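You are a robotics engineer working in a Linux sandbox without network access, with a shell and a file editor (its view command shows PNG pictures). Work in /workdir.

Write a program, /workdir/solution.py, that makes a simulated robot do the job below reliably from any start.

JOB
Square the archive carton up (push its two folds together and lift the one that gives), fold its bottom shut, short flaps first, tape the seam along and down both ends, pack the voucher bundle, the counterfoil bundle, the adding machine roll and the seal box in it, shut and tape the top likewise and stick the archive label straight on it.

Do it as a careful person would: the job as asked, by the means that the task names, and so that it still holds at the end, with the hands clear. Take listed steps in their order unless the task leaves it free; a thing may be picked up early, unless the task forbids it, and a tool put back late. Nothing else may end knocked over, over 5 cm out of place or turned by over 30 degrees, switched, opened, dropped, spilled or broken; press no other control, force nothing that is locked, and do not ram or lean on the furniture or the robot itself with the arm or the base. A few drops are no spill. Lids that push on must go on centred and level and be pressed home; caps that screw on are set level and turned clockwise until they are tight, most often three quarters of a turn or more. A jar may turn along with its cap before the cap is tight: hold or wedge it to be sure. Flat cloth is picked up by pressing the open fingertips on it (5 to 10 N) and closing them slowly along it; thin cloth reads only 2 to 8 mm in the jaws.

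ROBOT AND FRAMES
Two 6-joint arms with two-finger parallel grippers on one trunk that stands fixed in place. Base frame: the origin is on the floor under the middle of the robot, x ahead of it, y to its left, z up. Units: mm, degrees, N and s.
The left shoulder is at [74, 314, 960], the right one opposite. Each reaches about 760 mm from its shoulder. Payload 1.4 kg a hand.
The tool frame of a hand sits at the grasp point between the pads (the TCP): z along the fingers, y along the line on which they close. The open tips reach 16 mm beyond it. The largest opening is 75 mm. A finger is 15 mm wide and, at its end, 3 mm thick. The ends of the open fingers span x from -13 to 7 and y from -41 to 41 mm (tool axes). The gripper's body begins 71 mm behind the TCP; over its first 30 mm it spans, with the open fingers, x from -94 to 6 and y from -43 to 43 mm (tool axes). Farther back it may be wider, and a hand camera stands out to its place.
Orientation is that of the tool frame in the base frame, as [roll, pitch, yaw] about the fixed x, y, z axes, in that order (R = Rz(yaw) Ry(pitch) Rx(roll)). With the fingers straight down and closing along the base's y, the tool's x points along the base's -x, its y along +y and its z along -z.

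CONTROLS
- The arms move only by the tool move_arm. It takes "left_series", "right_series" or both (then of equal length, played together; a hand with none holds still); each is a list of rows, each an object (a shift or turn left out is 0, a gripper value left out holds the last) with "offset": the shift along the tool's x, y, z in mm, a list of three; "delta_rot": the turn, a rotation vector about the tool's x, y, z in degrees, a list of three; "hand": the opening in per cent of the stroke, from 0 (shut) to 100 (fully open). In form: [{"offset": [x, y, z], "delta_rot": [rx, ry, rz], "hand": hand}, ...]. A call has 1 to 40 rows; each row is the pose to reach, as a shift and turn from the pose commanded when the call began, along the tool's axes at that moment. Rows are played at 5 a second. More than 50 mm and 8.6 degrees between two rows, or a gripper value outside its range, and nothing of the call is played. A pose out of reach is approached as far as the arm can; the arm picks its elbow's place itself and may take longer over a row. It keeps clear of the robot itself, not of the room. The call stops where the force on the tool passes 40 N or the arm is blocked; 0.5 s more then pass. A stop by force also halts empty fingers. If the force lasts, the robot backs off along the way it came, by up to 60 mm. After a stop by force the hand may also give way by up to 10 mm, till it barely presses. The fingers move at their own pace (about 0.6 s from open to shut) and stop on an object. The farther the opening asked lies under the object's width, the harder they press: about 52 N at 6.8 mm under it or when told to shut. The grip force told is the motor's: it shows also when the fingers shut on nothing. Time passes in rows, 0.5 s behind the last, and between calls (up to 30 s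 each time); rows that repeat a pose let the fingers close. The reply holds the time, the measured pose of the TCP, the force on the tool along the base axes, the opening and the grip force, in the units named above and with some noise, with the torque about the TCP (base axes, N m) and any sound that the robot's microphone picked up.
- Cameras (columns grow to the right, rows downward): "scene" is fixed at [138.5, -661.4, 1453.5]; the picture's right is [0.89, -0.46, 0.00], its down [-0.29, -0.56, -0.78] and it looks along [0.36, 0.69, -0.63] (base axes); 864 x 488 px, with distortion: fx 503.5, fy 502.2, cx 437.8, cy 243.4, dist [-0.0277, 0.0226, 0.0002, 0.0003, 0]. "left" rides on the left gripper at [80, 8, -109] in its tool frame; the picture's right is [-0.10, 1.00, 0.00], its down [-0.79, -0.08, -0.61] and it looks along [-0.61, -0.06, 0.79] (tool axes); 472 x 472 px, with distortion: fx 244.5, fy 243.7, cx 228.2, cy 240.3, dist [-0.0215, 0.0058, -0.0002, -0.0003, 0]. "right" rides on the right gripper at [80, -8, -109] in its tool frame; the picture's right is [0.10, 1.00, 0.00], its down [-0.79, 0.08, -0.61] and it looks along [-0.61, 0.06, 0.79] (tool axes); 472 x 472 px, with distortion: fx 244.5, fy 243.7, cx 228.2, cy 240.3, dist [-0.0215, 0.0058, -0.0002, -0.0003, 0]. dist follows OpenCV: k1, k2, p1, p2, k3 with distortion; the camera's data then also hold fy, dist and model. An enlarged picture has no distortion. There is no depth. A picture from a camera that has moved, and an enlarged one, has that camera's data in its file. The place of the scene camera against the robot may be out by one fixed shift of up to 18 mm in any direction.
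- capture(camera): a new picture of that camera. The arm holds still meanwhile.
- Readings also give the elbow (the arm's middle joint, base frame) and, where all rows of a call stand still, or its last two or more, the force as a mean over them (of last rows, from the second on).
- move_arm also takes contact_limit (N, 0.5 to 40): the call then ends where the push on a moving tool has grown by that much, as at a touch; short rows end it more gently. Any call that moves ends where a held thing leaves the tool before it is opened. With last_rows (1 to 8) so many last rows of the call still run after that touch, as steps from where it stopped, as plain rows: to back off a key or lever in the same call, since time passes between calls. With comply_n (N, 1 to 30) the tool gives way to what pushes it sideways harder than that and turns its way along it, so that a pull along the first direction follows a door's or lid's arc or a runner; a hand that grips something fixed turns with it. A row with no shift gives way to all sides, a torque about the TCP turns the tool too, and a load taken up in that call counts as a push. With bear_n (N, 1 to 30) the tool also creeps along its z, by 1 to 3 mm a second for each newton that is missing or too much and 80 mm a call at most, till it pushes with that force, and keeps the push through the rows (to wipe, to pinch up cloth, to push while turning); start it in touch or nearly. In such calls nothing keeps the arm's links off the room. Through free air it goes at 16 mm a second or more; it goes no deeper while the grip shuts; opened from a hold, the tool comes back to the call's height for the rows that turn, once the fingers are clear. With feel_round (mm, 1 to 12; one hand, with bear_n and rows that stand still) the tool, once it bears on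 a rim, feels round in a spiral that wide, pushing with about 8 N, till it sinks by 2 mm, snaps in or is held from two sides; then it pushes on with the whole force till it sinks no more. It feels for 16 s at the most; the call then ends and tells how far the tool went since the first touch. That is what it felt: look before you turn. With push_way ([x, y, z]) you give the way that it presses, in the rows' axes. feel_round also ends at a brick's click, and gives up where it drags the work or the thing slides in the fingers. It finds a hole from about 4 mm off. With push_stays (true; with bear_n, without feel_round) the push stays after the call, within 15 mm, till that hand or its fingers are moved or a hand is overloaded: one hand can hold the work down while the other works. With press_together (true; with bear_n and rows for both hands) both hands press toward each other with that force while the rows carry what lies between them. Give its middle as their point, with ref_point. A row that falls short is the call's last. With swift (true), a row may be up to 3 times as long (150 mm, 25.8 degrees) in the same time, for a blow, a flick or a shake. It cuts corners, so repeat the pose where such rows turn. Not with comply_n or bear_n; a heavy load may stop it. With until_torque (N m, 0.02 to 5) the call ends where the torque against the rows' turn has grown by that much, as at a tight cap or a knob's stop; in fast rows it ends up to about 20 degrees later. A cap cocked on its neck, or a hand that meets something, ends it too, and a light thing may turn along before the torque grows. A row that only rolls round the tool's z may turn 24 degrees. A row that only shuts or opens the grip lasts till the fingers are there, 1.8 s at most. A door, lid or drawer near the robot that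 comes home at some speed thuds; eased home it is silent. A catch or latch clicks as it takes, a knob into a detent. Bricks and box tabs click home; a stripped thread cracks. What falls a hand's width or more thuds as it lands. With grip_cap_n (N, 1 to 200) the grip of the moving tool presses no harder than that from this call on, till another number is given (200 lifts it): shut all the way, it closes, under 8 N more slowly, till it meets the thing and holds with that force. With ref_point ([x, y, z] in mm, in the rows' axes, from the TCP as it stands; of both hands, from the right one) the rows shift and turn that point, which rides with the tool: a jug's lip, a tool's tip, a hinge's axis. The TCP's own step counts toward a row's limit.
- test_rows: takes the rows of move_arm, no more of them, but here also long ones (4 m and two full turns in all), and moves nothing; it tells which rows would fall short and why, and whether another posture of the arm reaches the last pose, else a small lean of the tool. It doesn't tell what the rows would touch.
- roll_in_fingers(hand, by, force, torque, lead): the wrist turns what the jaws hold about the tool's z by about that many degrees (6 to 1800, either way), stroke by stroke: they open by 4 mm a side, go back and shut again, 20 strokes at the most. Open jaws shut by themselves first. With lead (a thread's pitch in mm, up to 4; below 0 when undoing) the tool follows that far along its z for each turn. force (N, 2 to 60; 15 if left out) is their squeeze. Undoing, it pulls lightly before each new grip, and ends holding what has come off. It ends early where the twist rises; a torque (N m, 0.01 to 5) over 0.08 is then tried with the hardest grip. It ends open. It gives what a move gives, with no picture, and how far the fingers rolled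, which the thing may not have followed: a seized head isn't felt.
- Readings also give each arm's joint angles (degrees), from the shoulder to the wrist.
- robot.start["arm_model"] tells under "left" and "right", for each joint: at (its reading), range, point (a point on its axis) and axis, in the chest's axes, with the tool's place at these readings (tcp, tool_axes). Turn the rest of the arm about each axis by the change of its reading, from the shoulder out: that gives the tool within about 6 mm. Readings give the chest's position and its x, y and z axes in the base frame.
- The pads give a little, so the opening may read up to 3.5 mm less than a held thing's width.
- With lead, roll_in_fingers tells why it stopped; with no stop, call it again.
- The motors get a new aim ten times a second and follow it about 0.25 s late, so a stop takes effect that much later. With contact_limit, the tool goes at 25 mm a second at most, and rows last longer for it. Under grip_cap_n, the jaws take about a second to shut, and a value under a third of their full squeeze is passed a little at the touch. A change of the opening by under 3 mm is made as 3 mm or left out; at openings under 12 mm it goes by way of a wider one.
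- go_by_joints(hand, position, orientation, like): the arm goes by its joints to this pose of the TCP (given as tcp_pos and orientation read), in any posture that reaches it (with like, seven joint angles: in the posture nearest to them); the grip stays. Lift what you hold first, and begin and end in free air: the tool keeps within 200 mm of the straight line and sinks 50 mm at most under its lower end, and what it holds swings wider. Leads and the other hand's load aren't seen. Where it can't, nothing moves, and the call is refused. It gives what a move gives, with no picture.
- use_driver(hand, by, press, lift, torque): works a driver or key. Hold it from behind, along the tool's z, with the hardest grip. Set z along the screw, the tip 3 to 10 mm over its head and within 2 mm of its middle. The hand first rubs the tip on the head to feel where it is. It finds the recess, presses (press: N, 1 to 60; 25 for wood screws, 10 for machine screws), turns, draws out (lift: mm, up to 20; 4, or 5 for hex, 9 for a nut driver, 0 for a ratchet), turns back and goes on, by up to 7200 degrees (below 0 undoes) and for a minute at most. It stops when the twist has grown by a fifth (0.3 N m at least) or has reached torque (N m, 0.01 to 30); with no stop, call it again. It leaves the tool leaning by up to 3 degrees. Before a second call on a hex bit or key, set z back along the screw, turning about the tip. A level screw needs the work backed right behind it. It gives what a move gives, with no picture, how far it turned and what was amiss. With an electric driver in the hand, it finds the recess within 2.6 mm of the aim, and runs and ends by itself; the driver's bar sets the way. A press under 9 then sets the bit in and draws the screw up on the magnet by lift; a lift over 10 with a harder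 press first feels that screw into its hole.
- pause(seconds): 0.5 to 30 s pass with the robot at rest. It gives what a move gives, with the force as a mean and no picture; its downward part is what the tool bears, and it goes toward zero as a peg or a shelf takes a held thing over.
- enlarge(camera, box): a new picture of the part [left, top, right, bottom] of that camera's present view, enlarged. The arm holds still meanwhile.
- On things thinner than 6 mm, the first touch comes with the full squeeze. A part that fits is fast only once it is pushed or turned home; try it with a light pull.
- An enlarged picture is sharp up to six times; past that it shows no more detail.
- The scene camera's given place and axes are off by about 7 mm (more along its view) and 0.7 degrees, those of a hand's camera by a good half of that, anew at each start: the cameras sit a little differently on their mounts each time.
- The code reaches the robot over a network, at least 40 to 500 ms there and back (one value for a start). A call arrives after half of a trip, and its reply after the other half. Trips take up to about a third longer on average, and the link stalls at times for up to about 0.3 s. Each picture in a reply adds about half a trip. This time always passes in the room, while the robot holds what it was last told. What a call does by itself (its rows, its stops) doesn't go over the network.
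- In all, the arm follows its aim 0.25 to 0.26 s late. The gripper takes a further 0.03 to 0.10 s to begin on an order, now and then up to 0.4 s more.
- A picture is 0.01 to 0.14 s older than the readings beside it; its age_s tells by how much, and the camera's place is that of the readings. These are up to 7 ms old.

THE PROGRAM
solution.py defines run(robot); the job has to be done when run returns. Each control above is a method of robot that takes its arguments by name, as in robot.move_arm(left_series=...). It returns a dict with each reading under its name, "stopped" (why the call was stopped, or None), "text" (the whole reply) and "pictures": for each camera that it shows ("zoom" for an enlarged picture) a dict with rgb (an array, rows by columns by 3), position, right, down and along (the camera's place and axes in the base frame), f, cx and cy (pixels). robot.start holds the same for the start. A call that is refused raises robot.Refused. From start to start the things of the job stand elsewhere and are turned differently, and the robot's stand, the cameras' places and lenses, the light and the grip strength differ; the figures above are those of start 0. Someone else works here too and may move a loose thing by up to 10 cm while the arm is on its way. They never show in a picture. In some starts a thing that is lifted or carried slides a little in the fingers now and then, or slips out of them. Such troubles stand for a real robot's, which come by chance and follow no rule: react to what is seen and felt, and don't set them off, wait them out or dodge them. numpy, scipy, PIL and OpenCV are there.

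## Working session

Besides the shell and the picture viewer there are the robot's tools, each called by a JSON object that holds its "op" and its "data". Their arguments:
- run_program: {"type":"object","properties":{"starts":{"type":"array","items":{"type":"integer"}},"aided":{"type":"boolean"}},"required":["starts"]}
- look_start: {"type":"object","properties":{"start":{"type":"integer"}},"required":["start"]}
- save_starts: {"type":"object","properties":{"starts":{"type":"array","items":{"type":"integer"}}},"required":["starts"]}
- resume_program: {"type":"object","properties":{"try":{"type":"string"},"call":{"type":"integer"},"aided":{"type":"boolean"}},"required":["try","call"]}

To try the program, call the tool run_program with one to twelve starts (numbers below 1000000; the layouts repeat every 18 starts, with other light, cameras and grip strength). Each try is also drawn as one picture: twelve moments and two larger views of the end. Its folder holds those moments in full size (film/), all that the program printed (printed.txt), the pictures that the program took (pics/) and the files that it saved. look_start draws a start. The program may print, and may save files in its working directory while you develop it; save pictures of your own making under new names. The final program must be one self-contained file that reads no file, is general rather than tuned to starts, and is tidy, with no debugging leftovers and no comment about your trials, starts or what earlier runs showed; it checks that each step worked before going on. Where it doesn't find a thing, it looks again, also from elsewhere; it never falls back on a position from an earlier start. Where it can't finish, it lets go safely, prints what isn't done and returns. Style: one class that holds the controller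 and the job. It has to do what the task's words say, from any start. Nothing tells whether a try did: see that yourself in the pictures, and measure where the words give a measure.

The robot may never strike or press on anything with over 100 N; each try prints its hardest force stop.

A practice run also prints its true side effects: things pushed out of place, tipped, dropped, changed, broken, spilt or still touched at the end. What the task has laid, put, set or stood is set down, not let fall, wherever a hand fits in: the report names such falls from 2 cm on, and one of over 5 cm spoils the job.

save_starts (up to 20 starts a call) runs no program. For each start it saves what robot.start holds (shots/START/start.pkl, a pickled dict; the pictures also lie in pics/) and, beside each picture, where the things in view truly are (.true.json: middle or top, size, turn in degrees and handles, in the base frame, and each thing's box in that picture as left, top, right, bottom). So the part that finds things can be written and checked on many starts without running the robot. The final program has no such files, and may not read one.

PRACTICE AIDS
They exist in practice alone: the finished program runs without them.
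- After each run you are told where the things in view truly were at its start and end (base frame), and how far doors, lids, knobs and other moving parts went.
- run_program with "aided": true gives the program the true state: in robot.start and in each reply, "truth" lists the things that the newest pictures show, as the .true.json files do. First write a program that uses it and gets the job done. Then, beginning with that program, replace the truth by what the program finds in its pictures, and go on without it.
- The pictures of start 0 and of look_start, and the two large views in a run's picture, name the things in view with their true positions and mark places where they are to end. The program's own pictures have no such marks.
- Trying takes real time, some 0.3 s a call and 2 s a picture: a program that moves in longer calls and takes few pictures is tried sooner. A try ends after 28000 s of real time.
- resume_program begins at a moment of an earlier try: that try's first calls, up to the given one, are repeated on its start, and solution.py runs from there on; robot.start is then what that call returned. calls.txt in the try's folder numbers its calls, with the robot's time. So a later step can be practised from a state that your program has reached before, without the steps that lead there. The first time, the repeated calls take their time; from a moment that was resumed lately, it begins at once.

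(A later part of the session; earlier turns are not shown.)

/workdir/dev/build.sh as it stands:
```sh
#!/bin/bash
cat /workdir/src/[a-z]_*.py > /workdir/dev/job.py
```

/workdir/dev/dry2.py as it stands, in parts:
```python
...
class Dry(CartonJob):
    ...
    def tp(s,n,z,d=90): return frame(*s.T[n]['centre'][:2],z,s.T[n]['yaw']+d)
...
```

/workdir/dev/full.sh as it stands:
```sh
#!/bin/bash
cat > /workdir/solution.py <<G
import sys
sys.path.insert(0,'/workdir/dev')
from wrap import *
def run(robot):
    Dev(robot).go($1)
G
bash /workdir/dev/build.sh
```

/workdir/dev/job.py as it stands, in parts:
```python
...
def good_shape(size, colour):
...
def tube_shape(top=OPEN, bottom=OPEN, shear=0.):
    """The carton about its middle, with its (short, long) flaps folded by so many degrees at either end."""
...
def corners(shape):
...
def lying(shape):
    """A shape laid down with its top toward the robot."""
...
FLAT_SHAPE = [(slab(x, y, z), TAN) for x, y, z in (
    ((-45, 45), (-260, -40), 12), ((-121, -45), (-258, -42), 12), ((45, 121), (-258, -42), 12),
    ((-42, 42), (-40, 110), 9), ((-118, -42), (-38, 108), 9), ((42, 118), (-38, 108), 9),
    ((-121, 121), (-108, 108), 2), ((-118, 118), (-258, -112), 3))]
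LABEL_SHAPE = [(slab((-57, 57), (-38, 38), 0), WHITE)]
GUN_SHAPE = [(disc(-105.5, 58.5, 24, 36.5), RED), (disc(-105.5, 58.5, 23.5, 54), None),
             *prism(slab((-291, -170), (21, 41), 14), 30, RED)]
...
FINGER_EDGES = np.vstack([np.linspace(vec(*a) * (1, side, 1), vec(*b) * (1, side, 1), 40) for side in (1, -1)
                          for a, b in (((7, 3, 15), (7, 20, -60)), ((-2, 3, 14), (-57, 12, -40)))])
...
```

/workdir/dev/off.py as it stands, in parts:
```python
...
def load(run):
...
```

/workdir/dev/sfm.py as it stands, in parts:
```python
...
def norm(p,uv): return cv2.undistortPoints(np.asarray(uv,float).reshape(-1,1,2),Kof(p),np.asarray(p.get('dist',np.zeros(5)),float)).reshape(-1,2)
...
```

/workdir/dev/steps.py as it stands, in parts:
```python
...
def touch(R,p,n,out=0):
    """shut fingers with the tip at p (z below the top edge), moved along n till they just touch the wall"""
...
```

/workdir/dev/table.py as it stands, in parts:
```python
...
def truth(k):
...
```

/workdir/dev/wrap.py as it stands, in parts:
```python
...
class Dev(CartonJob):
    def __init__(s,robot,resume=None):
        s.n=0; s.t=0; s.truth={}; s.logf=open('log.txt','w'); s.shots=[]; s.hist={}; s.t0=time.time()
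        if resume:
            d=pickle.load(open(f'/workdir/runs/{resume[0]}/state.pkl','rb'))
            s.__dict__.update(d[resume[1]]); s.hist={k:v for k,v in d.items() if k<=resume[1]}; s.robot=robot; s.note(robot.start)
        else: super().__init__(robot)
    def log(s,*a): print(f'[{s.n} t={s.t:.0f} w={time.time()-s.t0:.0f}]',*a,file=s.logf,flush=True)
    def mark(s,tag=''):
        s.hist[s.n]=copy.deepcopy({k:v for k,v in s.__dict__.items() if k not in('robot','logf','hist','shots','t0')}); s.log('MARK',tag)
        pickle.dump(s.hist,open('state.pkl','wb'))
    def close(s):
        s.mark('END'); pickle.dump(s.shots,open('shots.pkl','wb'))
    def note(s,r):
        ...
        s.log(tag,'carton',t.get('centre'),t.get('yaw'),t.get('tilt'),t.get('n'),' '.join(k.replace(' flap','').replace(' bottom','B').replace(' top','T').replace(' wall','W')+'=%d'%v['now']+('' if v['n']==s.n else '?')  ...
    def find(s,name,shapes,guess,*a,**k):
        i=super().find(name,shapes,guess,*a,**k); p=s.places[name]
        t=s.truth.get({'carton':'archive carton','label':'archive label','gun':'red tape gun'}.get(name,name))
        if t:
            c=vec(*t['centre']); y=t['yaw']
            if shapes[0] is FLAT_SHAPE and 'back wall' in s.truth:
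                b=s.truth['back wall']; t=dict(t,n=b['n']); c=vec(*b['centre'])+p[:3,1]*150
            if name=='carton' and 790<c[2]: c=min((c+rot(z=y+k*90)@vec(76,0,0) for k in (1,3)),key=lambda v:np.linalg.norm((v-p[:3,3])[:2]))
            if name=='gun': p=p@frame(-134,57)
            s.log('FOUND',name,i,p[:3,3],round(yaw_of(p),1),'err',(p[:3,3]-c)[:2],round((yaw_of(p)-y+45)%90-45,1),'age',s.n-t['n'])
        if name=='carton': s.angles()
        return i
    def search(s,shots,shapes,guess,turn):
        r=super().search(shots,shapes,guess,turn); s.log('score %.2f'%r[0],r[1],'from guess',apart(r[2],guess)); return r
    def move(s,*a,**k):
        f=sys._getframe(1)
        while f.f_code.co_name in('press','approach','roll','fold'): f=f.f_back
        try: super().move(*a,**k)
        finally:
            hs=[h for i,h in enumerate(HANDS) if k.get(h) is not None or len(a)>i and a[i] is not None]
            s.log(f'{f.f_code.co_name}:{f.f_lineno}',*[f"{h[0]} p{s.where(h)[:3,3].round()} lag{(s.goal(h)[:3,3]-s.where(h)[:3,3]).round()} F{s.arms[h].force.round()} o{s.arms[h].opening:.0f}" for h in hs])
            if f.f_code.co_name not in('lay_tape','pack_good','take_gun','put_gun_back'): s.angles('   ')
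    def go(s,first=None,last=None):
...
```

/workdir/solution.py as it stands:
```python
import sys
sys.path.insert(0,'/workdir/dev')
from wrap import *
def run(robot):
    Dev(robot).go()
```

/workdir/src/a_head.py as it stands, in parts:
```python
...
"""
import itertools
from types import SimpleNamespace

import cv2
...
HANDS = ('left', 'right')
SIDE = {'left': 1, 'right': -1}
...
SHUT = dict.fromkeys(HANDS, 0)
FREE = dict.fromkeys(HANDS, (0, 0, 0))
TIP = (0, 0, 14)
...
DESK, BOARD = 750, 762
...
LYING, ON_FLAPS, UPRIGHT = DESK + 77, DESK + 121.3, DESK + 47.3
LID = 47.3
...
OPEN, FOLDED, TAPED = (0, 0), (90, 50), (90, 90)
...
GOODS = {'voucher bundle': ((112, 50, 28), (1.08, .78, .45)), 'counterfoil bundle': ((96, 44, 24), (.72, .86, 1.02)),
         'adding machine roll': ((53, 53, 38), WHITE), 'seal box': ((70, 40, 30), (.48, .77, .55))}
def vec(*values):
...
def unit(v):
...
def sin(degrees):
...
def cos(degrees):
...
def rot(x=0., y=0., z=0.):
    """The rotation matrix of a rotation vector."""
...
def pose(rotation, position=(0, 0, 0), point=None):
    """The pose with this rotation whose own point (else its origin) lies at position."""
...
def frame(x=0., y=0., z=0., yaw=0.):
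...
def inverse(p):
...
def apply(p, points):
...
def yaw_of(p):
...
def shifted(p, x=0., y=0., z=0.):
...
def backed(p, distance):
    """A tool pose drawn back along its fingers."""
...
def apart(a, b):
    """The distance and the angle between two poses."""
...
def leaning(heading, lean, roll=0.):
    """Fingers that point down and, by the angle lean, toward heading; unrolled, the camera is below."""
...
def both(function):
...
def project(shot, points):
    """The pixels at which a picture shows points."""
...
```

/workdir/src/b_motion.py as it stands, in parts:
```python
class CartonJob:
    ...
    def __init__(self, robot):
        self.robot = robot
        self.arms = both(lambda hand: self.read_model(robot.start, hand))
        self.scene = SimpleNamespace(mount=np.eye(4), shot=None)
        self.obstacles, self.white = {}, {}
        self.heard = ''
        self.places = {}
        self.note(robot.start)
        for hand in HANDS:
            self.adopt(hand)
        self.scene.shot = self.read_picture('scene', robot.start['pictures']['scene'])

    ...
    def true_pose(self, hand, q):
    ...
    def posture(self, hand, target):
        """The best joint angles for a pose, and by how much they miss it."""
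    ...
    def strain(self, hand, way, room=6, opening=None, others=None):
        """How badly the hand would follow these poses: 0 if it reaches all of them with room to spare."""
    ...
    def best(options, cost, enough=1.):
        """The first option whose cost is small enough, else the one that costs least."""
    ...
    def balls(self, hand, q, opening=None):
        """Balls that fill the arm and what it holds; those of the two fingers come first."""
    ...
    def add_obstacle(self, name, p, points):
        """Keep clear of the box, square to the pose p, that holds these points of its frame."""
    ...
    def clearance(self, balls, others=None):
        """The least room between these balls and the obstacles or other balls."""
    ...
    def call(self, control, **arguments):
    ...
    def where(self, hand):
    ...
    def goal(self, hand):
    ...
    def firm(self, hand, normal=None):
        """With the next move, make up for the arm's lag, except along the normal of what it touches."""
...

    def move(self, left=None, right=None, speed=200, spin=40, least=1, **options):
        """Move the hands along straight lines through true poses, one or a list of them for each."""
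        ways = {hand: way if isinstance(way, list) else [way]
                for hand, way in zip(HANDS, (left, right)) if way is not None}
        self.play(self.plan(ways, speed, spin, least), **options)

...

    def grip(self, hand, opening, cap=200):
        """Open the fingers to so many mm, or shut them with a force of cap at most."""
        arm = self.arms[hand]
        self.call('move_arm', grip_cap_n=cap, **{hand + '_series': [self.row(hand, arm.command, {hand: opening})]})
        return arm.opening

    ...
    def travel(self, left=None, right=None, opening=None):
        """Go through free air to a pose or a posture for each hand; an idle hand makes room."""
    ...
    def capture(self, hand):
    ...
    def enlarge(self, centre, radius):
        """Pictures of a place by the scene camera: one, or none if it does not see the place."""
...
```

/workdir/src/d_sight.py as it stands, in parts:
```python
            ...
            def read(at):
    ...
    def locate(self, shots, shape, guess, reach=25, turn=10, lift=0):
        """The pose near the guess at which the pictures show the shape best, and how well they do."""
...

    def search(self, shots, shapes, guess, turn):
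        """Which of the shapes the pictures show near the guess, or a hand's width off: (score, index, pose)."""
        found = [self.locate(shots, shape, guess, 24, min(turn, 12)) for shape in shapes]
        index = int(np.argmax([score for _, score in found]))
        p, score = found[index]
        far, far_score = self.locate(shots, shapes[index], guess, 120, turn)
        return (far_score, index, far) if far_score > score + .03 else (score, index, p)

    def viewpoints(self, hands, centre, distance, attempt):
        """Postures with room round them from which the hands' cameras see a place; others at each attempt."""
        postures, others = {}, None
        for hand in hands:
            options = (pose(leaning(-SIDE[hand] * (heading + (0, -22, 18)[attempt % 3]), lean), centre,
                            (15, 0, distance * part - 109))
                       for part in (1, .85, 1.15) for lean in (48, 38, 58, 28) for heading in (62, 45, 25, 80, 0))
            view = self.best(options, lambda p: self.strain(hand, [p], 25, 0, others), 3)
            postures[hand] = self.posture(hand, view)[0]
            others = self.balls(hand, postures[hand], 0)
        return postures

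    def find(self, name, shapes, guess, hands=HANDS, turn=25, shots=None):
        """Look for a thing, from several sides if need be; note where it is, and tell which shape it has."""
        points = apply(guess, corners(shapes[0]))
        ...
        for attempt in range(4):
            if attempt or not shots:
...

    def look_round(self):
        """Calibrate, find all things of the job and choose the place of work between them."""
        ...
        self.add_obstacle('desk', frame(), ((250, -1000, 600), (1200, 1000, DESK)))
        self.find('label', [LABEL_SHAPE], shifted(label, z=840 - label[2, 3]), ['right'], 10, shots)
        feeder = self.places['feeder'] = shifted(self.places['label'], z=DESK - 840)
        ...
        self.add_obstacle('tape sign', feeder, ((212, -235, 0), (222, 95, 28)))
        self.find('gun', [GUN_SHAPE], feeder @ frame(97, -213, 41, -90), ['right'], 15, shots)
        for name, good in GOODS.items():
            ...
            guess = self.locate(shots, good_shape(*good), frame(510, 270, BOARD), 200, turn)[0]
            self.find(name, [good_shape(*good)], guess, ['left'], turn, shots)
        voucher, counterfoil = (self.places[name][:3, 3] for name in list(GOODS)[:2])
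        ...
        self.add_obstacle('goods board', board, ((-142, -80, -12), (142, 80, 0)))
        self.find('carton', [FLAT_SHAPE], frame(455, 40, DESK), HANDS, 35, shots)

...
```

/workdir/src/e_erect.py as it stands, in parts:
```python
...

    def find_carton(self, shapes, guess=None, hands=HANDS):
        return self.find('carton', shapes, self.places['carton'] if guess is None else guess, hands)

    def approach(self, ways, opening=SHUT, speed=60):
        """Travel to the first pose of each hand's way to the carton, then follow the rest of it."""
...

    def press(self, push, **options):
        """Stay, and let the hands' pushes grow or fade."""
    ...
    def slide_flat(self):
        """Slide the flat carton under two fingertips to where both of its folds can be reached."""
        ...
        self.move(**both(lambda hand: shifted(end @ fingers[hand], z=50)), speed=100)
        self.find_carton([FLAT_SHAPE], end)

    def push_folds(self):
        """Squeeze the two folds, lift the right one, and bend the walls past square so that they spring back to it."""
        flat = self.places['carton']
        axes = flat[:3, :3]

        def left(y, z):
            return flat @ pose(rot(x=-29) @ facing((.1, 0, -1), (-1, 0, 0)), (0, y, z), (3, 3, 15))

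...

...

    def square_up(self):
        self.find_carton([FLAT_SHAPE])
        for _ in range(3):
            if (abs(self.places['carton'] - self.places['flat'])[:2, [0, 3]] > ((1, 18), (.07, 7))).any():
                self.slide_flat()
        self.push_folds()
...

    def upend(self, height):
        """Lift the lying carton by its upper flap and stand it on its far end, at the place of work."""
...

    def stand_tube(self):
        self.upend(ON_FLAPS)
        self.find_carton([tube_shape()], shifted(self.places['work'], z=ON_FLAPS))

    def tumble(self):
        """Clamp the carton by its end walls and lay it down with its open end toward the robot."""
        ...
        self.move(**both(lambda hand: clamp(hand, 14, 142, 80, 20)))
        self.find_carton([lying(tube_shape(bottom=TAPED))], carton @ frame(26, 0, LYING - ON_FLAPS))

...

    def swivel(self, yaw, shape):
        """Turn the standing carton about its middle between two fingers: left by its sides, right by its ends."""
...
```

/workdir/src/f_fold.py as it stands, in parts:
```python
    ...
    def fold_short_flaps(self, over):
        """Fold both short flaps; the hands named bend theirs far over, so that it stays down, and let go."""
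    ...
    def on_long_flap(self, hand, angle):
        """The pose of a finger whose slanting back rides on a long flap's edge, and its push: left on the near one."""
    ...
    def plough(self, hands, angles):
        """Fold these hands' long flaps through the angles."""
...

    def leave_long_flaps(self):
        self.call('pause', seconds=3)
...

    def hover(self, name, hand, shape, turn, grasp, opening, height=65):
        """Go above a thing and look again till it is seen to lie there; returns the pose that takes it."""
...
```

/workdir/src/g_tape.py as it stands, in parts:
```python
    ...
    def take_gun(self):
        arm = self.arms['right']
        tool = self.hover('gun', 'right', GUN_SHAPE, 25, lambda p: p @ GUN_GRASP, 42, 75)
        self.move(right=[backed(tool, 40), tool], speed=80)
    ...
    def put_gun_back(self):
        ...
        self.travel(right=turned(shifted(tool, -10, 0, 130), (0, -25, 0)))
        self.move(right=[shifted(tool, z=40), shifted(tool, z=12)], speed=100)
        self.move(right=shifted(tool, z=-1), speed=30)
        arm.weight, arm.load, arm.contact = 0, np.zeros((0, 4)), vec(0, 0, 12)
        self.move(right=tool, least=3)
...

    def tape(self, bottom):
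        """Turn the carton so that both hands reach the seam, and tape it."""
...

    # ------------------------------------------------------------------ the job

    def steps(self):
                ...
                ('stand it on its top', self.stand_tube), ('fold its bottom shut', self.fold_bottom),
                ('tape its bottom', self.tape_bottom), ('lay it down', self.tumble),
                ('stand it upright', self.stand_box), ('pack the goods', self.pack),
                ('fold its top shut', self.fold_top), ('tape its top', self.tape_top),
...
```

```bash
cd /workdir; python - <<'E'
def sub(f,old,new,cnt=1):
    s=open(f).read(); assert old in s,(f,old); open(f,'w').write(s.replace(old,new) if cnt==0 else s.replace(old,new,cnt))
def between(f,a,b,new):
    s=open(f).read(); i=s.index(a); j=s.index(b,i) if b else len(s); open(f,'w').write(s[:i]+new+s[j:])
f='src/d_sight.py'
between(f,'    def search(self, shots, shapes','    def viewpoints','''    def search(self, shots, options, turn):
        """Which of these (shape, pose) the pictures show, there or a hand's width off: (score, index, pose)."""
        found = []
        for index, (shape, guess) in enumerate(options):
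            for reach, most, doubt in ((24, 12, 0), (120, 180, .03)):
                p, score = self.locate(shots, shape, guess, reach, min(turn, most))
                found.append((score - doubt, index, p))
        return max(found, key=lambda item: item[0])

    def hide_behind_carton(self, shots, place):
        """Do not use the scene camera's pixels where the carton stands in front of a place."""
        centre, half = self.obstacles['carton']
        box = apply(centre, half * list(itertools.product((-1, 1), repeat=3)))
        for shot in shots:
            if shot.camera == 'scene' and np.diff(cdist([shot.pose[:3, 3]], [centre[:3, 3], place])) > 50:
                cv2.fillConvexPoly(shot.free, cv2.convexHull(project(shot, box).round().astype(np.int32)), 0)

''')
between(f,'    def find(self, name','    def look_round','''    def find(self, name, options, hands=HANDS, turn=25, shots=None):
        """Look for a thing, from several sides if need be; note where it is, and tell which (shape, pose) it has."""
        guess = options[0][1]
        points = np.vstack([apply(p, corners(shape)) for shape, p in options])
        centre, radius = (points.min(0) + points.max(0)) / 2, np.linalg.norm(np.ptp(points, axis=0)) / 2
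        self.add_obstacle(name, guess, apply(inverse(guess), points))
        for attempt in range(4):
            if attempt or not shots:
                distance = np.clip(2.1 * radius + 40 * attempt, 280, 400)
                self.travel(opening=SHUT, **self.viewpoints(hands, centre, distance, attempt))
                shots = [self.capture(hand) for hand in hands] + self.enlarge(centre, radius + 120)
            if 'carton' in self.obstacles:
                self.hide_behind_carton(shots, centre)
            score, index, p = self.search(shots, options, turn)
            if score > {'carton': .32, 'label': .55}.get(name, .37):
                self.places[name], self.shapes[name], self.latest = p, options[index][0], shots
                self.add_obstacle(name, p, corners(self.shapes[name]))
                return index
        raise RuntimeError(f'the {name} is not to be seen')

''')
sub(f,"self.find('label', [LABEL_SHAPE], shifted(label, z=840 - label[2, 3]), ['right']","self.find('label', [(LABEL_SHAPE, shifted(label, z=840 - label[2, 3]))], ['right']")
sub(f,"self.find('gun', [GUN_SHAPE], feeder @ frame(97, -213, 41, -90), ","self.find('gun', [(GUN_SHAPE, feeder @ frame(97, -213, 41, -90))], ")
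sub(f,"self.find(name, [good_shape(*good)], guess, ","self.find(name, [(good_shape(*good), guess)], ")
sub(f,"self.find('carton', [FLAT_SHAPE], frame(455, 40, DESK), ","self.find('carton', [(FLAT_SHAPE, frame(455, 40, DESK))], ")
sub('src/b_motion.py',"        self.places = {}\n","        self.places, self.shapes, self.latest = {}, {}, []\n")

f='src/e_erect.py'
between(f,'    def find_carton','    def approach','''    def find_carton(self, guess=None, shape=None):
        self.find('carton', [(shape or self.shapes['carton'], self.places['carton'] if guess is None else guess)])

    def attempt(self, action, *arguments):
        """Do an action, and tell whether it went through; if not, let go."""
        try:
            action(*arguments)
            return True
        except (RuntimeError, self.robot.Refused) as trouble:
            print(f'Trouble: {trouble}')
            self.let_go()
            return False

    def let_go(self):
        """Stop pushing, open the fingers and draw back and up from whatever they touch."""
        busy = [hand for hand, arm in self.arms.items()
                if arm.push.any() or len(arm.load) or self.clearance(self.balls(hand, arm.q)) < 15]
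        for hand in busy:
            arm = self.arms[hand]
            with suppress(RuntimeError):
                self.move(**{hand: self.where(hand)}, push=FREE, least=3)
                if arm.opening > 1 and not len(arm.load):
                    self.grip(hand, arm.opening + 12)
                away = backed(self.where(hand), 30)
                self.move(**{hand: [away, shifted(away, -10, 0, 60)]}, speed=80)

    def change(self, action, shape, height, place='carton'):
        """Repeat an action till the carton is seen to have this shape, with its middle at this height."""
        for _ in range(3):
            self.attempt(action)
            p = shifted(self.places[place], z=height - self.places[place][2, 3])
            if self.find('carton', [(shape, p), (self.shapes['carton'], self.places['carton'])]) == 0:
                return
        raise RuntimeError('the carton does not take its shape')

''')
sub(f,"self.find_carton([FLAT_SHAPE], end)","self.find_carton(end)")
sub(f,'''spring back to it."""
        flat = self.places['carton']
''','''spring back to it."""
        for _ in range(3):
            if (abs(self.places['carton'] - self.places['flat'])[:2, [0, 3]] > ((1, 18), (.07, 7))).any():
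                self.slide_flat()
        flat = self.places['carton']
''')
between(f,'    def square_up','    def upend','''    def square_up(self):
        self.find_carton()
        self.change(self.push_folds, lying(tube_shape()), LYING)

''')
between(f,'    def stand_tube','    def tumble','''    def stand_tube(self):
        self.change(lambda: self.upend(ON_FLAPS), tube_shape(), ON_FLAPS, 'work')

''')
between(f,"        self.find_carton([lying(tube_shape(bottom=TAPED))]",'    def swivel','''
    def turn_over(self):
        self.change(self.tumble, lying(tube_shape(bottom=TAPED)), LYING)
        self.change(lambda: self.upend(UPRIGHT), tube_shape(bottom=TAPED), UPRIGHT, 'work')

''')
between(f,'    def swivel',None,'''    def twist(self, turn):
        """Turn the standing carton about its middle between two fingers: left by its sides, right by its ends."""
        carton = self.places['carton']
        fingers = ({'left': (leaning(-75, 36, -15), (77, 80), (1, 0, 0)),
                    'right': (leaning(15, 30), (-77, -85), (-1, 0, 0))} if turn > 0 else
                   {'left': (leaning(-60, 28, -25), (12, 113), (0, 1, 0)),
                    'right': (leaning(15, 28, 15), (-12, -113), (0, -1, 0))})

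        def finger(hand, angle, out, up=0):
            rotation, place, normal = fingers[hand]
            tool = pose(rotation, (*place, LID - 28), TIP)
            edges = apply(tool, FINGER_EDGES)
            inside = ((edges - (*place, 0)) @ normal)[edges[:, 2] < LID].min()
            return carton @ frame(z=up, yaw=angle) @ shifted(tool, *vec(*normal) * (out - inside))

        def squeeze(angle):
            return both(lambda hand: carton[:3, :3] @ rot(z=angle) @ fingers[hand][2] * (-4 if turn < 0 else 0))

        self.approach(both(lambda hand: [finger(hand, 0, *at) for at in ((22, 60), (18, 0), (1, 0))]), speed=100)
        self.press(squeeze(0))
        angles = np.linspace(0, turn + 2 * np.sign(turn), 7)
        self.move(**both(lambda hand: [finger(hand, angle, 0) for angle in angles]), speed=60, push=squeeze(turn))
        self.places['carton'] = carton @ frame(yaw=turn)
        self.press(FREE)
        self.move(**both(lambda hand: [finger(hand, turn, 20), finger(hand, turn, 30, 70)]))

    def swivel(self, yaw, within=6):
        for _ in range(4):
            turn = yaw - yaw_of(self.places['carton'])
            if abs(turn) < within:
                return
            self.attempt(self.twist, turn)
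            self.find('carton', [(self.shapes['carton'], self.places['carton'])], turn=max(25, abs(turn)))
        raise RuntimeError('the carton does not turn')
''')
sub('src/a_head.py',"import itertools\n","import itertools\nfrom contextlib import suppress\n")

f='src/f_fold.py'
between(f,'    def leave_long_flaps','    def hover','''    def fold_long_flaps(self, angles):
        self.plough(HANDS, angles)
        self.call('pause', seconds=3)
        self.move(**both(lambda hand: [self.on_long_flap(hand, angle)[0] for angle in (70, 50, 35)]
                         + [shifted(self.on_long_flap(hand, 35)[0], 0, 60 * SIDE[hand], 40)]), speed=100, push=FREE)

    def fold_bottom(self):
        def fold():
            self.fold_short_flaps(HANDS)
            self.find_carton(shape=tube_shape((90, 0)))
            self.fold_long_flaps((0, 15, 32, 50, 68, 80, 90))

        self.change(fold, tube_shape(FOLDED), ON_FLAPS)

    def fold_top(self):
        """The goods leave room to bend only the right short flap over, so the far long flap traps the left one."""
        def fold():
            self.fold_short_flaps(['right'])
            self.plough(['right'], (0, 15, 32, 50))
            held = self.goal('left')
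            self.move([shifted(held, 0, 5, 15), shifted(held, 0, 30, 70)], push=FREE)
            self.plough(['left'], (0, 15, 32, 50))
            self.fold_long_flaps((50, 68, 80, 90))

        self.change(fold, tube_shape(FOLDED, TAPED), UPRIGHT)

''')
between(f,'    def hover',None,'''    def hover(self, name, hand, turn, grasp, opening, height=65):
        """Go above a thing and look again till it is seen to lie there; returns the pose that takes it."""
        for _ in range(4):
            before = self.places[name]
            self.travel(opening={hand: opening}, **{hand: backed(grasp(before), height)})
            self.find(name, [(self.shapes[name], before)], [hand], turn,
                      [self.capture(hand)] + self.enlarge(before[:3, 3], 300))
            tool = grasp(self.places[name])
            if (apart(self.goal(hand), backed(tool, height)) < (12, 15)).all():
                return tool
        raise RuntimeError(f'the {name} does not stay in its place')

    def good_grasp(self, name, p, off, opening):
        """The pose, as upright as the left hand can make it, that takes a good off its middle by its sides."""
        length, width, height = GOODS[name][0]
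        if length == width:
            p = frame(*p[:3, 3], 90)
        options = [p @ frame(yaw=yaw) @ pose(np.diag([1., -1, -1]), (-off, 0, height - 3)) for yaw in (0, 180)]
        wrists = [self.posture('left', option) for option in options]
        tool = self.true_pose('left', min(wrists, key=lambda item: item[1].sum() + abs(item[0][5]) / 20)[0])
        lowest = apply(tool, [(0, side * opening / 2, 16) for side in (-1, 1)])[:, 2].min()
        return shifted(tool, z=max(0, p[2, 3] + 1 - lowest))

    def draw_nearer(self, name):
        """Slide a good that lies at the end of the left hand's reach toward the robot."""
        finger = pose(leaning(0, 30), apply(self.places[name], (0, 0, GOODS[name][0][2])), TIP)
        self.approach({'left': [shifted(finger, z=up) for up in (40, 0)]})
        self.press({'left': (0, 0, -4)})
        self.move(shifted(finger, -28), speed=30, push={'left': (-1.5, 0, -4)}, hold=2)
        self.press(FREE)
        self.move(shifted(finger, -28, 0, 40), speed=80)
        self.places[name] = shifted(self.places[name], -25)

    def carry(self, name, x, y, off, lean, floor):
        """Set a good down in the carton at (x, y), floor above its bottom, gripped off its middle and leaning."""
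        (length, width, height), arm, carton = GOODS[name][0], self.arms['left'], self.places['carton']
        opening = min(75, width + 16)

        def grasp(p):
            return self.good_grasp(name, p, off, opening)

        def inside(up):
            low = floor + height - 3 + width / 2 * sin(abs(lean)) + 7 + DESK - UPRIGHT
            return carton @ pose(rot(y=-lean) @ rot(z=90) @ np.diag([1., -1, -1]),
                                 (x - min(up, 80) * sin(lean) / cos(lean), y, low + up))

        tool = self.hover(name, 'left', 90 * (length != width), grasp, opening)
        if abs(tool[2, 1]) > sin(8):
            self.draw_nearer(name)
            tool = self.hover(name, 'left', 90 * (length != width), grasp, opening)
        self.move([backed(tool, 40), tool], speed=80)
        self.firm('left')
        self.move(tool, least=2)
        if abs(self.grip('left', 0, 14) - width + 1) > 6:
            raise RuntimeError(f'the fingers missed the {name}')
        del self.obstacles[name]
        arm.weight, arm.load = 1, vec(*[(off + end * (length - width) / 2, 0, height / 2, width * .6) for end in (-1, 1)])
        self.move(backed(tool, 65), speed=100)
        self.travel(inside(190 - floor))
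        self.move([inside(up) for up in (150 - floor, 110, 70, 40, 10)], speed=120)
        self.move(inside(0), speed=40)
        self.grip('left', arm.opening + 9, 200)
        arm.weight, arm.load = 0, np.zeros((0, 4))
        self.move([inside(up) for up in (25, 70, 110, 160 - floor)], speed=150)

    def pack(self):
        for name, place in zip(GOODS, ((33, 5, 10, 10, 0), (-25, 5, 10, -6, 0), (31, 12, 0, 8, 28), (-25, 8, 0, -5, 24))):
            if not any(self.attempt(self.carry, name, *place) for _ in range(4)):
                raise RuntimeError(f'the {name} is not packed')
        self.find_carton()
''')

f='src/g_tape.py'
sub(f,"self.hover('gun', 'right', GUN_SHAPE, 25,","self.hover('gun', 'right', 25,")
sub(f,'''        self.move(right=[shifted(tool, z=40), shifted(tool, z=12)], speed=100)
        self.move(right=shifted(tool, z=-1), speed=30)
''','''        self.move(right=[shifted(tool, z=40), shifted(tool, z=20)], speed=100)
        for up in (12, -1):
            self.firm('right')
            self.move(right=shifted(tool, z=up), speed=30)
''')
between(f,'    def tape(self','    # ------------------------------------------------------------------ the job','''    def tape_seam(self):
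        """Turn the carton so that both hands reach the seam, and tape it."""
        self.swivel(59)
        self.take_gun()
        self.attempt(self.lay_tape)
        self.put_gun_back()

    def tape_shows(self):
        """Whether the latest pictures show tape all along the seam and down both ends."""
        carton, across = self.places['carton'], np.linspace(-12, 12, 5)
        spots = [((0, y, LID), (0, 0, 1)) for y in np.linspace(-100, 100, 6)]
        spots += [((0, side * 113, LID - down), (0, side, 0)) for side in (-1, 1) for down in (14, 28)]
        ratios = []
        for spot, normal in spots:
            rows = [apply(carton, spot + np.outer(x, (1, 0, 0))) for x in (across, across - 50, across + 50)]
            seen = []
            for shot in self.latest:
                if unit(shot.pose[:3, 3] - rows[0][2]) @ carton[:3, :3] @ normal > .25:
                    pixels = project(shot, rows).astype(np.float32)
                    rgb, free = (cv2.remap(image, pixels, None, cv2.INTER_LINEAR) for image in (shot.rgb, shot.free))
                    blue = np.median((rgb[..., 2] + 1.) / (rgb[..., 0] + 1.), axis=1)
                    seen += [blue[0] / blue[1:].mean()] * bool(free.all())
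            ratios.append(min(seen, default=0))
        self.ratios = ratios
        return max(ratios) < .85

    def tape(self, bottom, height):
        for _ in range(3):
            self.change(self.tape_seam, tube_shape(TAPED, bottom), height)
            self.swivel(0)
            if self.tape_shows():
                return
        raise RuntimeError('the tape does not cover the seam')

    def tape_bottom(self):
        self.tape(OPEN, ON_FLAPS)

    def tape_top(self):
        self.tape(TAPED, UPRIGHT)

    def take_label(self):
        """Lift the label's free end and pinch it; returns the label's end in the tool frame."""
        def pinch(p, swing):
            return p @ pose(leaning(0, 45, -90) @ rot(y=swing), (-55, 0, -2), (0, 0, 4))

        swing = self.best((0, 8, -8, 16, -16, 24, -24), lambda swing: self.strain(
            'right', [backed(pinch(self.places['label'], swing), back) for back in (35, 0)], -99))
        tool = self.hover('label', 'right', 10, lambda p: pinch(p, swing), 22, 50)
        self.move(right=[backed(tool, 35), tool], speed=50)
        self.firm('right')
        self.move(right=[tool, shifted(tool, 4, 0, 15), shifted(tool, 10, 0, 29)], speed=30, least=2)
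        self.grip('right', 0)
        del self.obstacles['label']
        self.move(right=[shifted(tool, 14, 0, 70), shifted(tool, 14, 0, 130)], speed=50)
        return pose(rot(y=-swing), (0, 0, 4), (0, 0, 4))

    def stick_label(self):
        """Let the label hang, lay it along the seam from its far end on, and press it down."""
        lid = self.places['carton'] @ frame(z=LID)

        def laying(y, z):
            return lid @ pose(leaning(90, 60, -90), (0, y, z)) @ inverse(held)

        def dab(y):
            self.move([lid @ pose(leaning(-80, 28), (0, y, z), TIP) for z in (14, 0)], speed=60, push=FREE)
            self.press({'left': (0, 0, -7)})

        def lift():
            self.move(shifted(self.goal('left'), z=14), speed=60, push=FREE)

        held = self.take_label()
        self.travel(self.viewpoints(['left'], lid[:3, 3] + (0, 0, 40), 260, 0)['left'], laying(-25, 110), {'left': 0})
        self.capture('left'), self.capture('right'), self.enlarge(lid[:3, 3], 200)
        for way in (((-25, 90),), ((-25, 74), (-36, 58), (-46, 38), (-53, 22), (-55, 15))):
            self.firm('right')
            self.move(right=[laying(*at) for at in way], speed=30)
        self.capture('left')
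        self.move(right=laying(-55, 17), push={'right': (0, 0, -.1)})
        self.travel(lid @ pose(leaning(-80, 28), (0, 40, 40), TIP))
        dab(40)
        lift()
        dab(2)
        self.grip('right', 11)
        self.move(right=laying(-85, 24), speed=20, push=FREE)
        self.move(right=laying(-125, 75), speed=80)
        lift()
        dab(-40)
        lift()
        self.find('label', [(LABEL_SHAPE, lid @ frame(z=2, yaw=90))], HANDS, 20)

''')
sub(f,'''('tape its bottom', self.tape_bottom), ('lay it down', self.tumble),
                ('stand it upright', self.stand_box), ('pack the goods', self.pack),''','''('tape its bottom', self.tape_bottom), ('turn it over', self.turn_over), ('pack the goods', self.pack),''')

f='dev/wrap.py'
between(f,'    def find(s','    def move','''    def find(s,name,options,*a,**k):
        i=super().find(name,options,*a,**k); p=s.places[name]
        t=s.truth.get({'carton':'archive carton','label':'archive label','gun':'red tape gun'}.get(name,name))
        if t:
            c=vec(*t['centre']); y=t['yaw']
            if name=='carton' and p[2,3]<760 and 'back wall' in s.truth:
                b=s.truth['back wall']; t=dict(t,n=b['n']); c=vec(*b['centre'])+p[:3,1]*150
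            if name=='carton' and 790<c[2]<890: c=min((c+rot(z=y+k*90)@vec(76,0,0) for k in (1,3)),key=lambda v:np.linalg.norm((v-p[:3,3])[:2]))
            if name=='gun': p=p@frame(-141,51)
            s.log('FOUND',name,i,p[:3,3],round(yaw_of(p),1),'err',(p[:3,3]-c)[:2],round((yaw_of(p)-y+45)%90-45,1),'age',s.n-t['n'])
        if name=='carton': s.angles()
        return i
    def search(s,shots,options,turn):
        r=super().search(shots,options,turn); s.log('score %.2f'%r[0],r[1],'from guess',apart(r[2],options[r[1]][1]))
        s.finds.append((s.n,[h.n for h in shots],options,turn,r)); return r
    def let_go(s):
        s.log('TROUBLE',traceback.format_exc().strip().split('\\n')[-1][:200],[(x.name,x.lineno) for x in traceback.extract_tb(sys.exc_info()[2])[1:4]]); super().let_go()
    def tape_shows(s):
        r=super().tape_shows(); s.log('TAPE',r,np.round(np.array(s.ratios)*100)); return r
''')
sub(f,"s.shots=[]; s.hist={};","s.shots=[]; s.finds=[]; s.hist={};")
sub(f,"not in('robot','logf','hist','shots','t0')","not in('robot','logf','hist','shots','t0','finds','latest')")
sub(f,"pickle.dump(s.shots,open('shots.pkl','wb'))","pickle.dump(s.shots,open('shots.pkl','wb')); pickle.dump(s.finds,open('finds.pkl','wb'))")
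sub(f,"in('press','approach','roll','fold')","in('press','approach','roll','dab','lift')")
f='dev/dry2.py'
between(f,'    def search','    def grip','''    def search(s,shots,options,turn):
        guess=options[0][1]
        if options[0][0] is FLAT_SHAPE and 'carton' not in s.places: guess=s.tp('archive carton',750)
        return 1,0,guess
    def hide_behind_carton(s,*a): pass
    def tape_shows(s): return True
''')
E
bash dev/build.sh; sed -n 60,70p dev/dry2.py; mkdir -p /tmp/dry; cd /tmp/dry; for k in "0 15" "3 8" "13 5"; do python /workdir/dev/dry2.py $k > "o_${k// /_}" 2>&1 & done; wait; cat o_0_15 o_3_8 o_13_5 | cut -c1-700; nproc
```

```text
        c.step=step.__name__
        try: step()
        except RuntimeError as e:
            f=traceback.extract_tb(e.__traceback__); print('  FAIL',name,e,[(x.name,x.lineno) for x in f[1:3]])
            a=c.arms['right']; a.weight=0; a.load=np.zeros((0,4)); c.obstacles.pop('carton',0); c.obstacles['carton']=(frame(0,0,0),vec(1,1,1))
    print(i,'t %.0f cpu %.0f'%(c.robot.t,time.time()-t),'flat',c.places['flat'][:2,3].round(),'work',c.places['work'][:2,3].round(),' | '.join('%s %s %.0f'%(*k,v[0]) for k,v in c.rep.items() if v[0]>(4 if 'turn' in k[1] else -2)))
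0 t 658 cpu 23 flat [475.  16.] work [440. -30.] push_folds r hits tape 1 | upend turn r 8 | lay_tape r hits carton 18 | put_gun_back r hits desk 14 | put_gun_back r hits tape 26 | carry turn l 13 | carry l hits desk 3 | carry l hits goods 3 | carry l hits carton 86 | stick_label turn r 27
15 t 675 cpu 47 flat [453.  91.] work [467. -30.] push_folds r hits feeder -1 | push_folds r hits tape 2 | upend turn r 5 | lay_tape r hits carton 18 | put_gun_back r hits desk 14 | put_gun_back r hits tape 26 | upend turn l 5 | carry turn l 17 | carry l hits desk 5 | carry l hits goods 3 | carry l hits carton 87 | stick_label turn r 27
3 t 657 cpu 47 flat [459.  68.] work [440. -30.] push_folds r hits tape 0 | upend turn r 8 | lay_tape r hits carton 18 | put_gun_back r hits desk 14 | put_gun_back r hits tape 26 | carry turn l 13 | carry l hits desk 3 | carry l hits goods 3 | carry l hits carton 86 | stick_label turn r 19
8 t 640 cpu 41 flat [ 480. -104.] work [440. -57.] lay_tape r hits carton 18 | put_gun_back r hits desk 14 | put_gun_back r hits tape 26 | carry turn l 16 | carry l hits desk 5 | carry l hits goods 3 | carry l hits carton 87 | stick_label turn r 17
13 t 623 cpu 21 flat [480. -84.] work [440. -40.] lay_tape r hits carton 18 | put_gun_back r hits desk 14 | put_gun_back r hits tape 26 | carry turn l 14 | carry l hits desk 4 | carry l hits goods 3 | carry l hits carton 86 | stick_label turn r 24
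5 t 655 cpu 47 flat [480. -35.] work [440. -30.] push_folds r hits feeder -2 | push_folds r hits tape 1 | lay_tape r hits carton 18 | put_gun_back r hits desk 14 | put_gun_back r hits tape 26 | carry turn l 13 | carry l hits desk 3 | carry l hits goods 3 | carry l hits carton 86 | stick_label turn r 27
2
```

```bash
cd /workdir; cat > /tmp/v2.py <<'E'
import sys,json; sys.path.insert(0,'/workdir/dev')
from off import *
c,shots=load('083_start5')
for a in c.arms.values(): a.base=a.base*0; a.offsets=a.offsets*0
for cx,cy in ((440,-30),(467,-30),(440,-57)):
 for yaw in (0,-15,-30,-45,-60,-90):
  lid=frame(cx,cy,844.6,yaw)
  for roll in (-90,90):
    o=[]
    for lean in (60,50):
      for y,z in ((-25,110),(-25,74),(-55,15),(-85,24)):
        q,m=c.posture('right',lid @ pose(leaning(90, lean, roll), (0, y, z))); o.append('%.0f'%m.sum())
      o.append(str(q.round()))
    print(cx,cy,yaw,roll,*o)
 if cx==440 and cy==-30:
  for lx,ly in ((346,-250),(463,-300),(360,-476),(400,-497),(410,-400)):
    print(lx,ly,[(roll,'%.0f'%c.posture('right',frame(lx,ly,840)@pose(leaning(0,45,roll),(-55,0,-2)))[1].sum()) for roll in (-90,90)])
E
python /tmp/v2.py | sed -E 's/\.([] ])/\1/g; s/  +/ /g' | head -30
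```

```text
440 -30 0 -90 18 18 21 24 [ 8 30 144 -52 25 -115] 24 24 28 31 [ 12 20 144 -35 40 -115]
440 -30 0 90 0 0 0 0 [ 6 42 92 35 30 11] 0 0 0 0 [ 8 40 90 40 40 12]
440 -30 -15 -90 6 6 9 12 [ 14 17 150 -41 43 -115] 10 10 13 16 [ 19 10 146 -22 54 -115]
440 -30 -15 90 0 0 0 0 [ 6 28 119 -0 36 37] 0 0 0 0 [ 8 26 114 13 45 34]
440 -30 -30 -90 0 0 0 0 [ 22 11 155 -41 58 -111] 0 0 0 0 [ 25 6 148 -19 63 -115]
440 -30 -30 90 0 0 0 0 [ 9 19 139 -27 48 59] 0 0 0 0 [ 12 16 132 -8 55 54]
440 -30 -45 -90 0 0 0 0 [ 37 10 159 -50 83 -94] 0 0 0 0 [ 37 4 152 -27 84 -95]
440 -30 -45 90 0 0 0 0 [ 17 14 152 -44 66 75] 0 0 0 0 [ 19 9 145 -22 70 72]
440 -30 -60 -90 0 0 0 0 [ 51 12 155 -47 108 -79] 0 0 0 0 [ 49 7 148 -24 105 -77]
440 -30 -60 90 0 0 0 0 [ 30 10 159 -51 90 90] 0 0 0 0 [ 30 4 151 -27 90 90]
440 -30 -90 -90 0 0 0 0 [ 64 25 126 -9 142 -44] 0 0 0 0 [ 62 23 120 7 133 -40]
440 -30 -90 90 2 2 5 8 [ 55 15 151 -39 133 115] 6 6 9 12 [ 50 9 146 -20 123 115]
346 -250 [(-90, '0'), (90, '9')]
463 -300 [(-90, '0'), (90, '0')]
360 -476 [(-90, '8'), (90, '0')]
400 -497 [(-90, '6'), (90, '0')]
410 -400 [(-90, '0'), (90, '0')]
467 -30 0 -90 19 19 22 25 [ 7 33 137 -49 24 -115] 25 25 28 32 [ 11 24 138 -34 38 -115]
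467 -30 0 90 0 0 0 0 [ 5 47 82 41 30 10] 0 0 0 0 [ 7 45 80 45 40 11]
467 -30 -15 -90 7 7 10 13 [ 13 21 144 -39 42 -115] 11 11 14 17 [ 17 15 140 -21 53 -115]
467 -30 -15 90 0 0 0 0 [ 5 33 112 3 35 37] 0 0 0 0 [ 8 31 106 17 45 33]
467 -30 -30 -90 0 0 0 0 [ 20 14 149 -38 56 -113] 0 0 0 1 [ 23 10 142 -18 62 -115]
467 -30 -30 90 0 0 0 0 [ 9 23 132 -24 47 58] 0 0 0 0 [ 11 21 125 -5 54 53]
467 -30 -45 -90 0 0 0 0 [ 33 13 154 -48 80 -96] 0 0 0 0 [ 34 8 147 -25 81 -97]
467 -30 -45 90 0 0 0 0 [ 16 17 146 -41 65 74] 0 0 0 0 [ 17 13 139 -20 69 71]
467 -30 -60 -90 0 0 0 0 [ 46 15 151 -46 104 -82] 0 0 0 0 [ 45 10 143 -24 102 -80]
467 -30 -60 90 0 0 0 0 [ 27 14 154 -49 87 89] 0 0 0 0 [ 27 9 146 -26 88 88]
467 -30 -90 -90 0 0 0 0 [ 60 27 123 -12 139 -49] 0 0 0 0 [ 58 25 117 4 131 -44]
467 -30 -90 90 0 0 3 5 [ 51 17 147 -36 131 115] 4 4 6 9 [ 47 12 141 -19 122 115]
440 -57 0 -90 21 21 24 27 [ 3 33 145 -58 20 -115] 27 27 31 34 [ 7 21 147 -42 35 -115]
```

```bash
cd /workdir; sed -i 's/leaning(0, 45, -90)/leaning(0, 45, 90)/; s/leaning(90, 60, -90)/leaning(90, 60, 90)/' src/g_tape.py; bash dev/full.sh; cd /tmp/dry; for k in "15 3" "8 13"; do python /workdir/dev/dry2.py $k > "o_${k// /_}" 2>&1 & done; wait; cat o_15_3 o_8_13 | sed 's/.*carry l hits carton//' | cut -c1-300; cd /workdir
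```

```text
 87
 86
 87
 86
```

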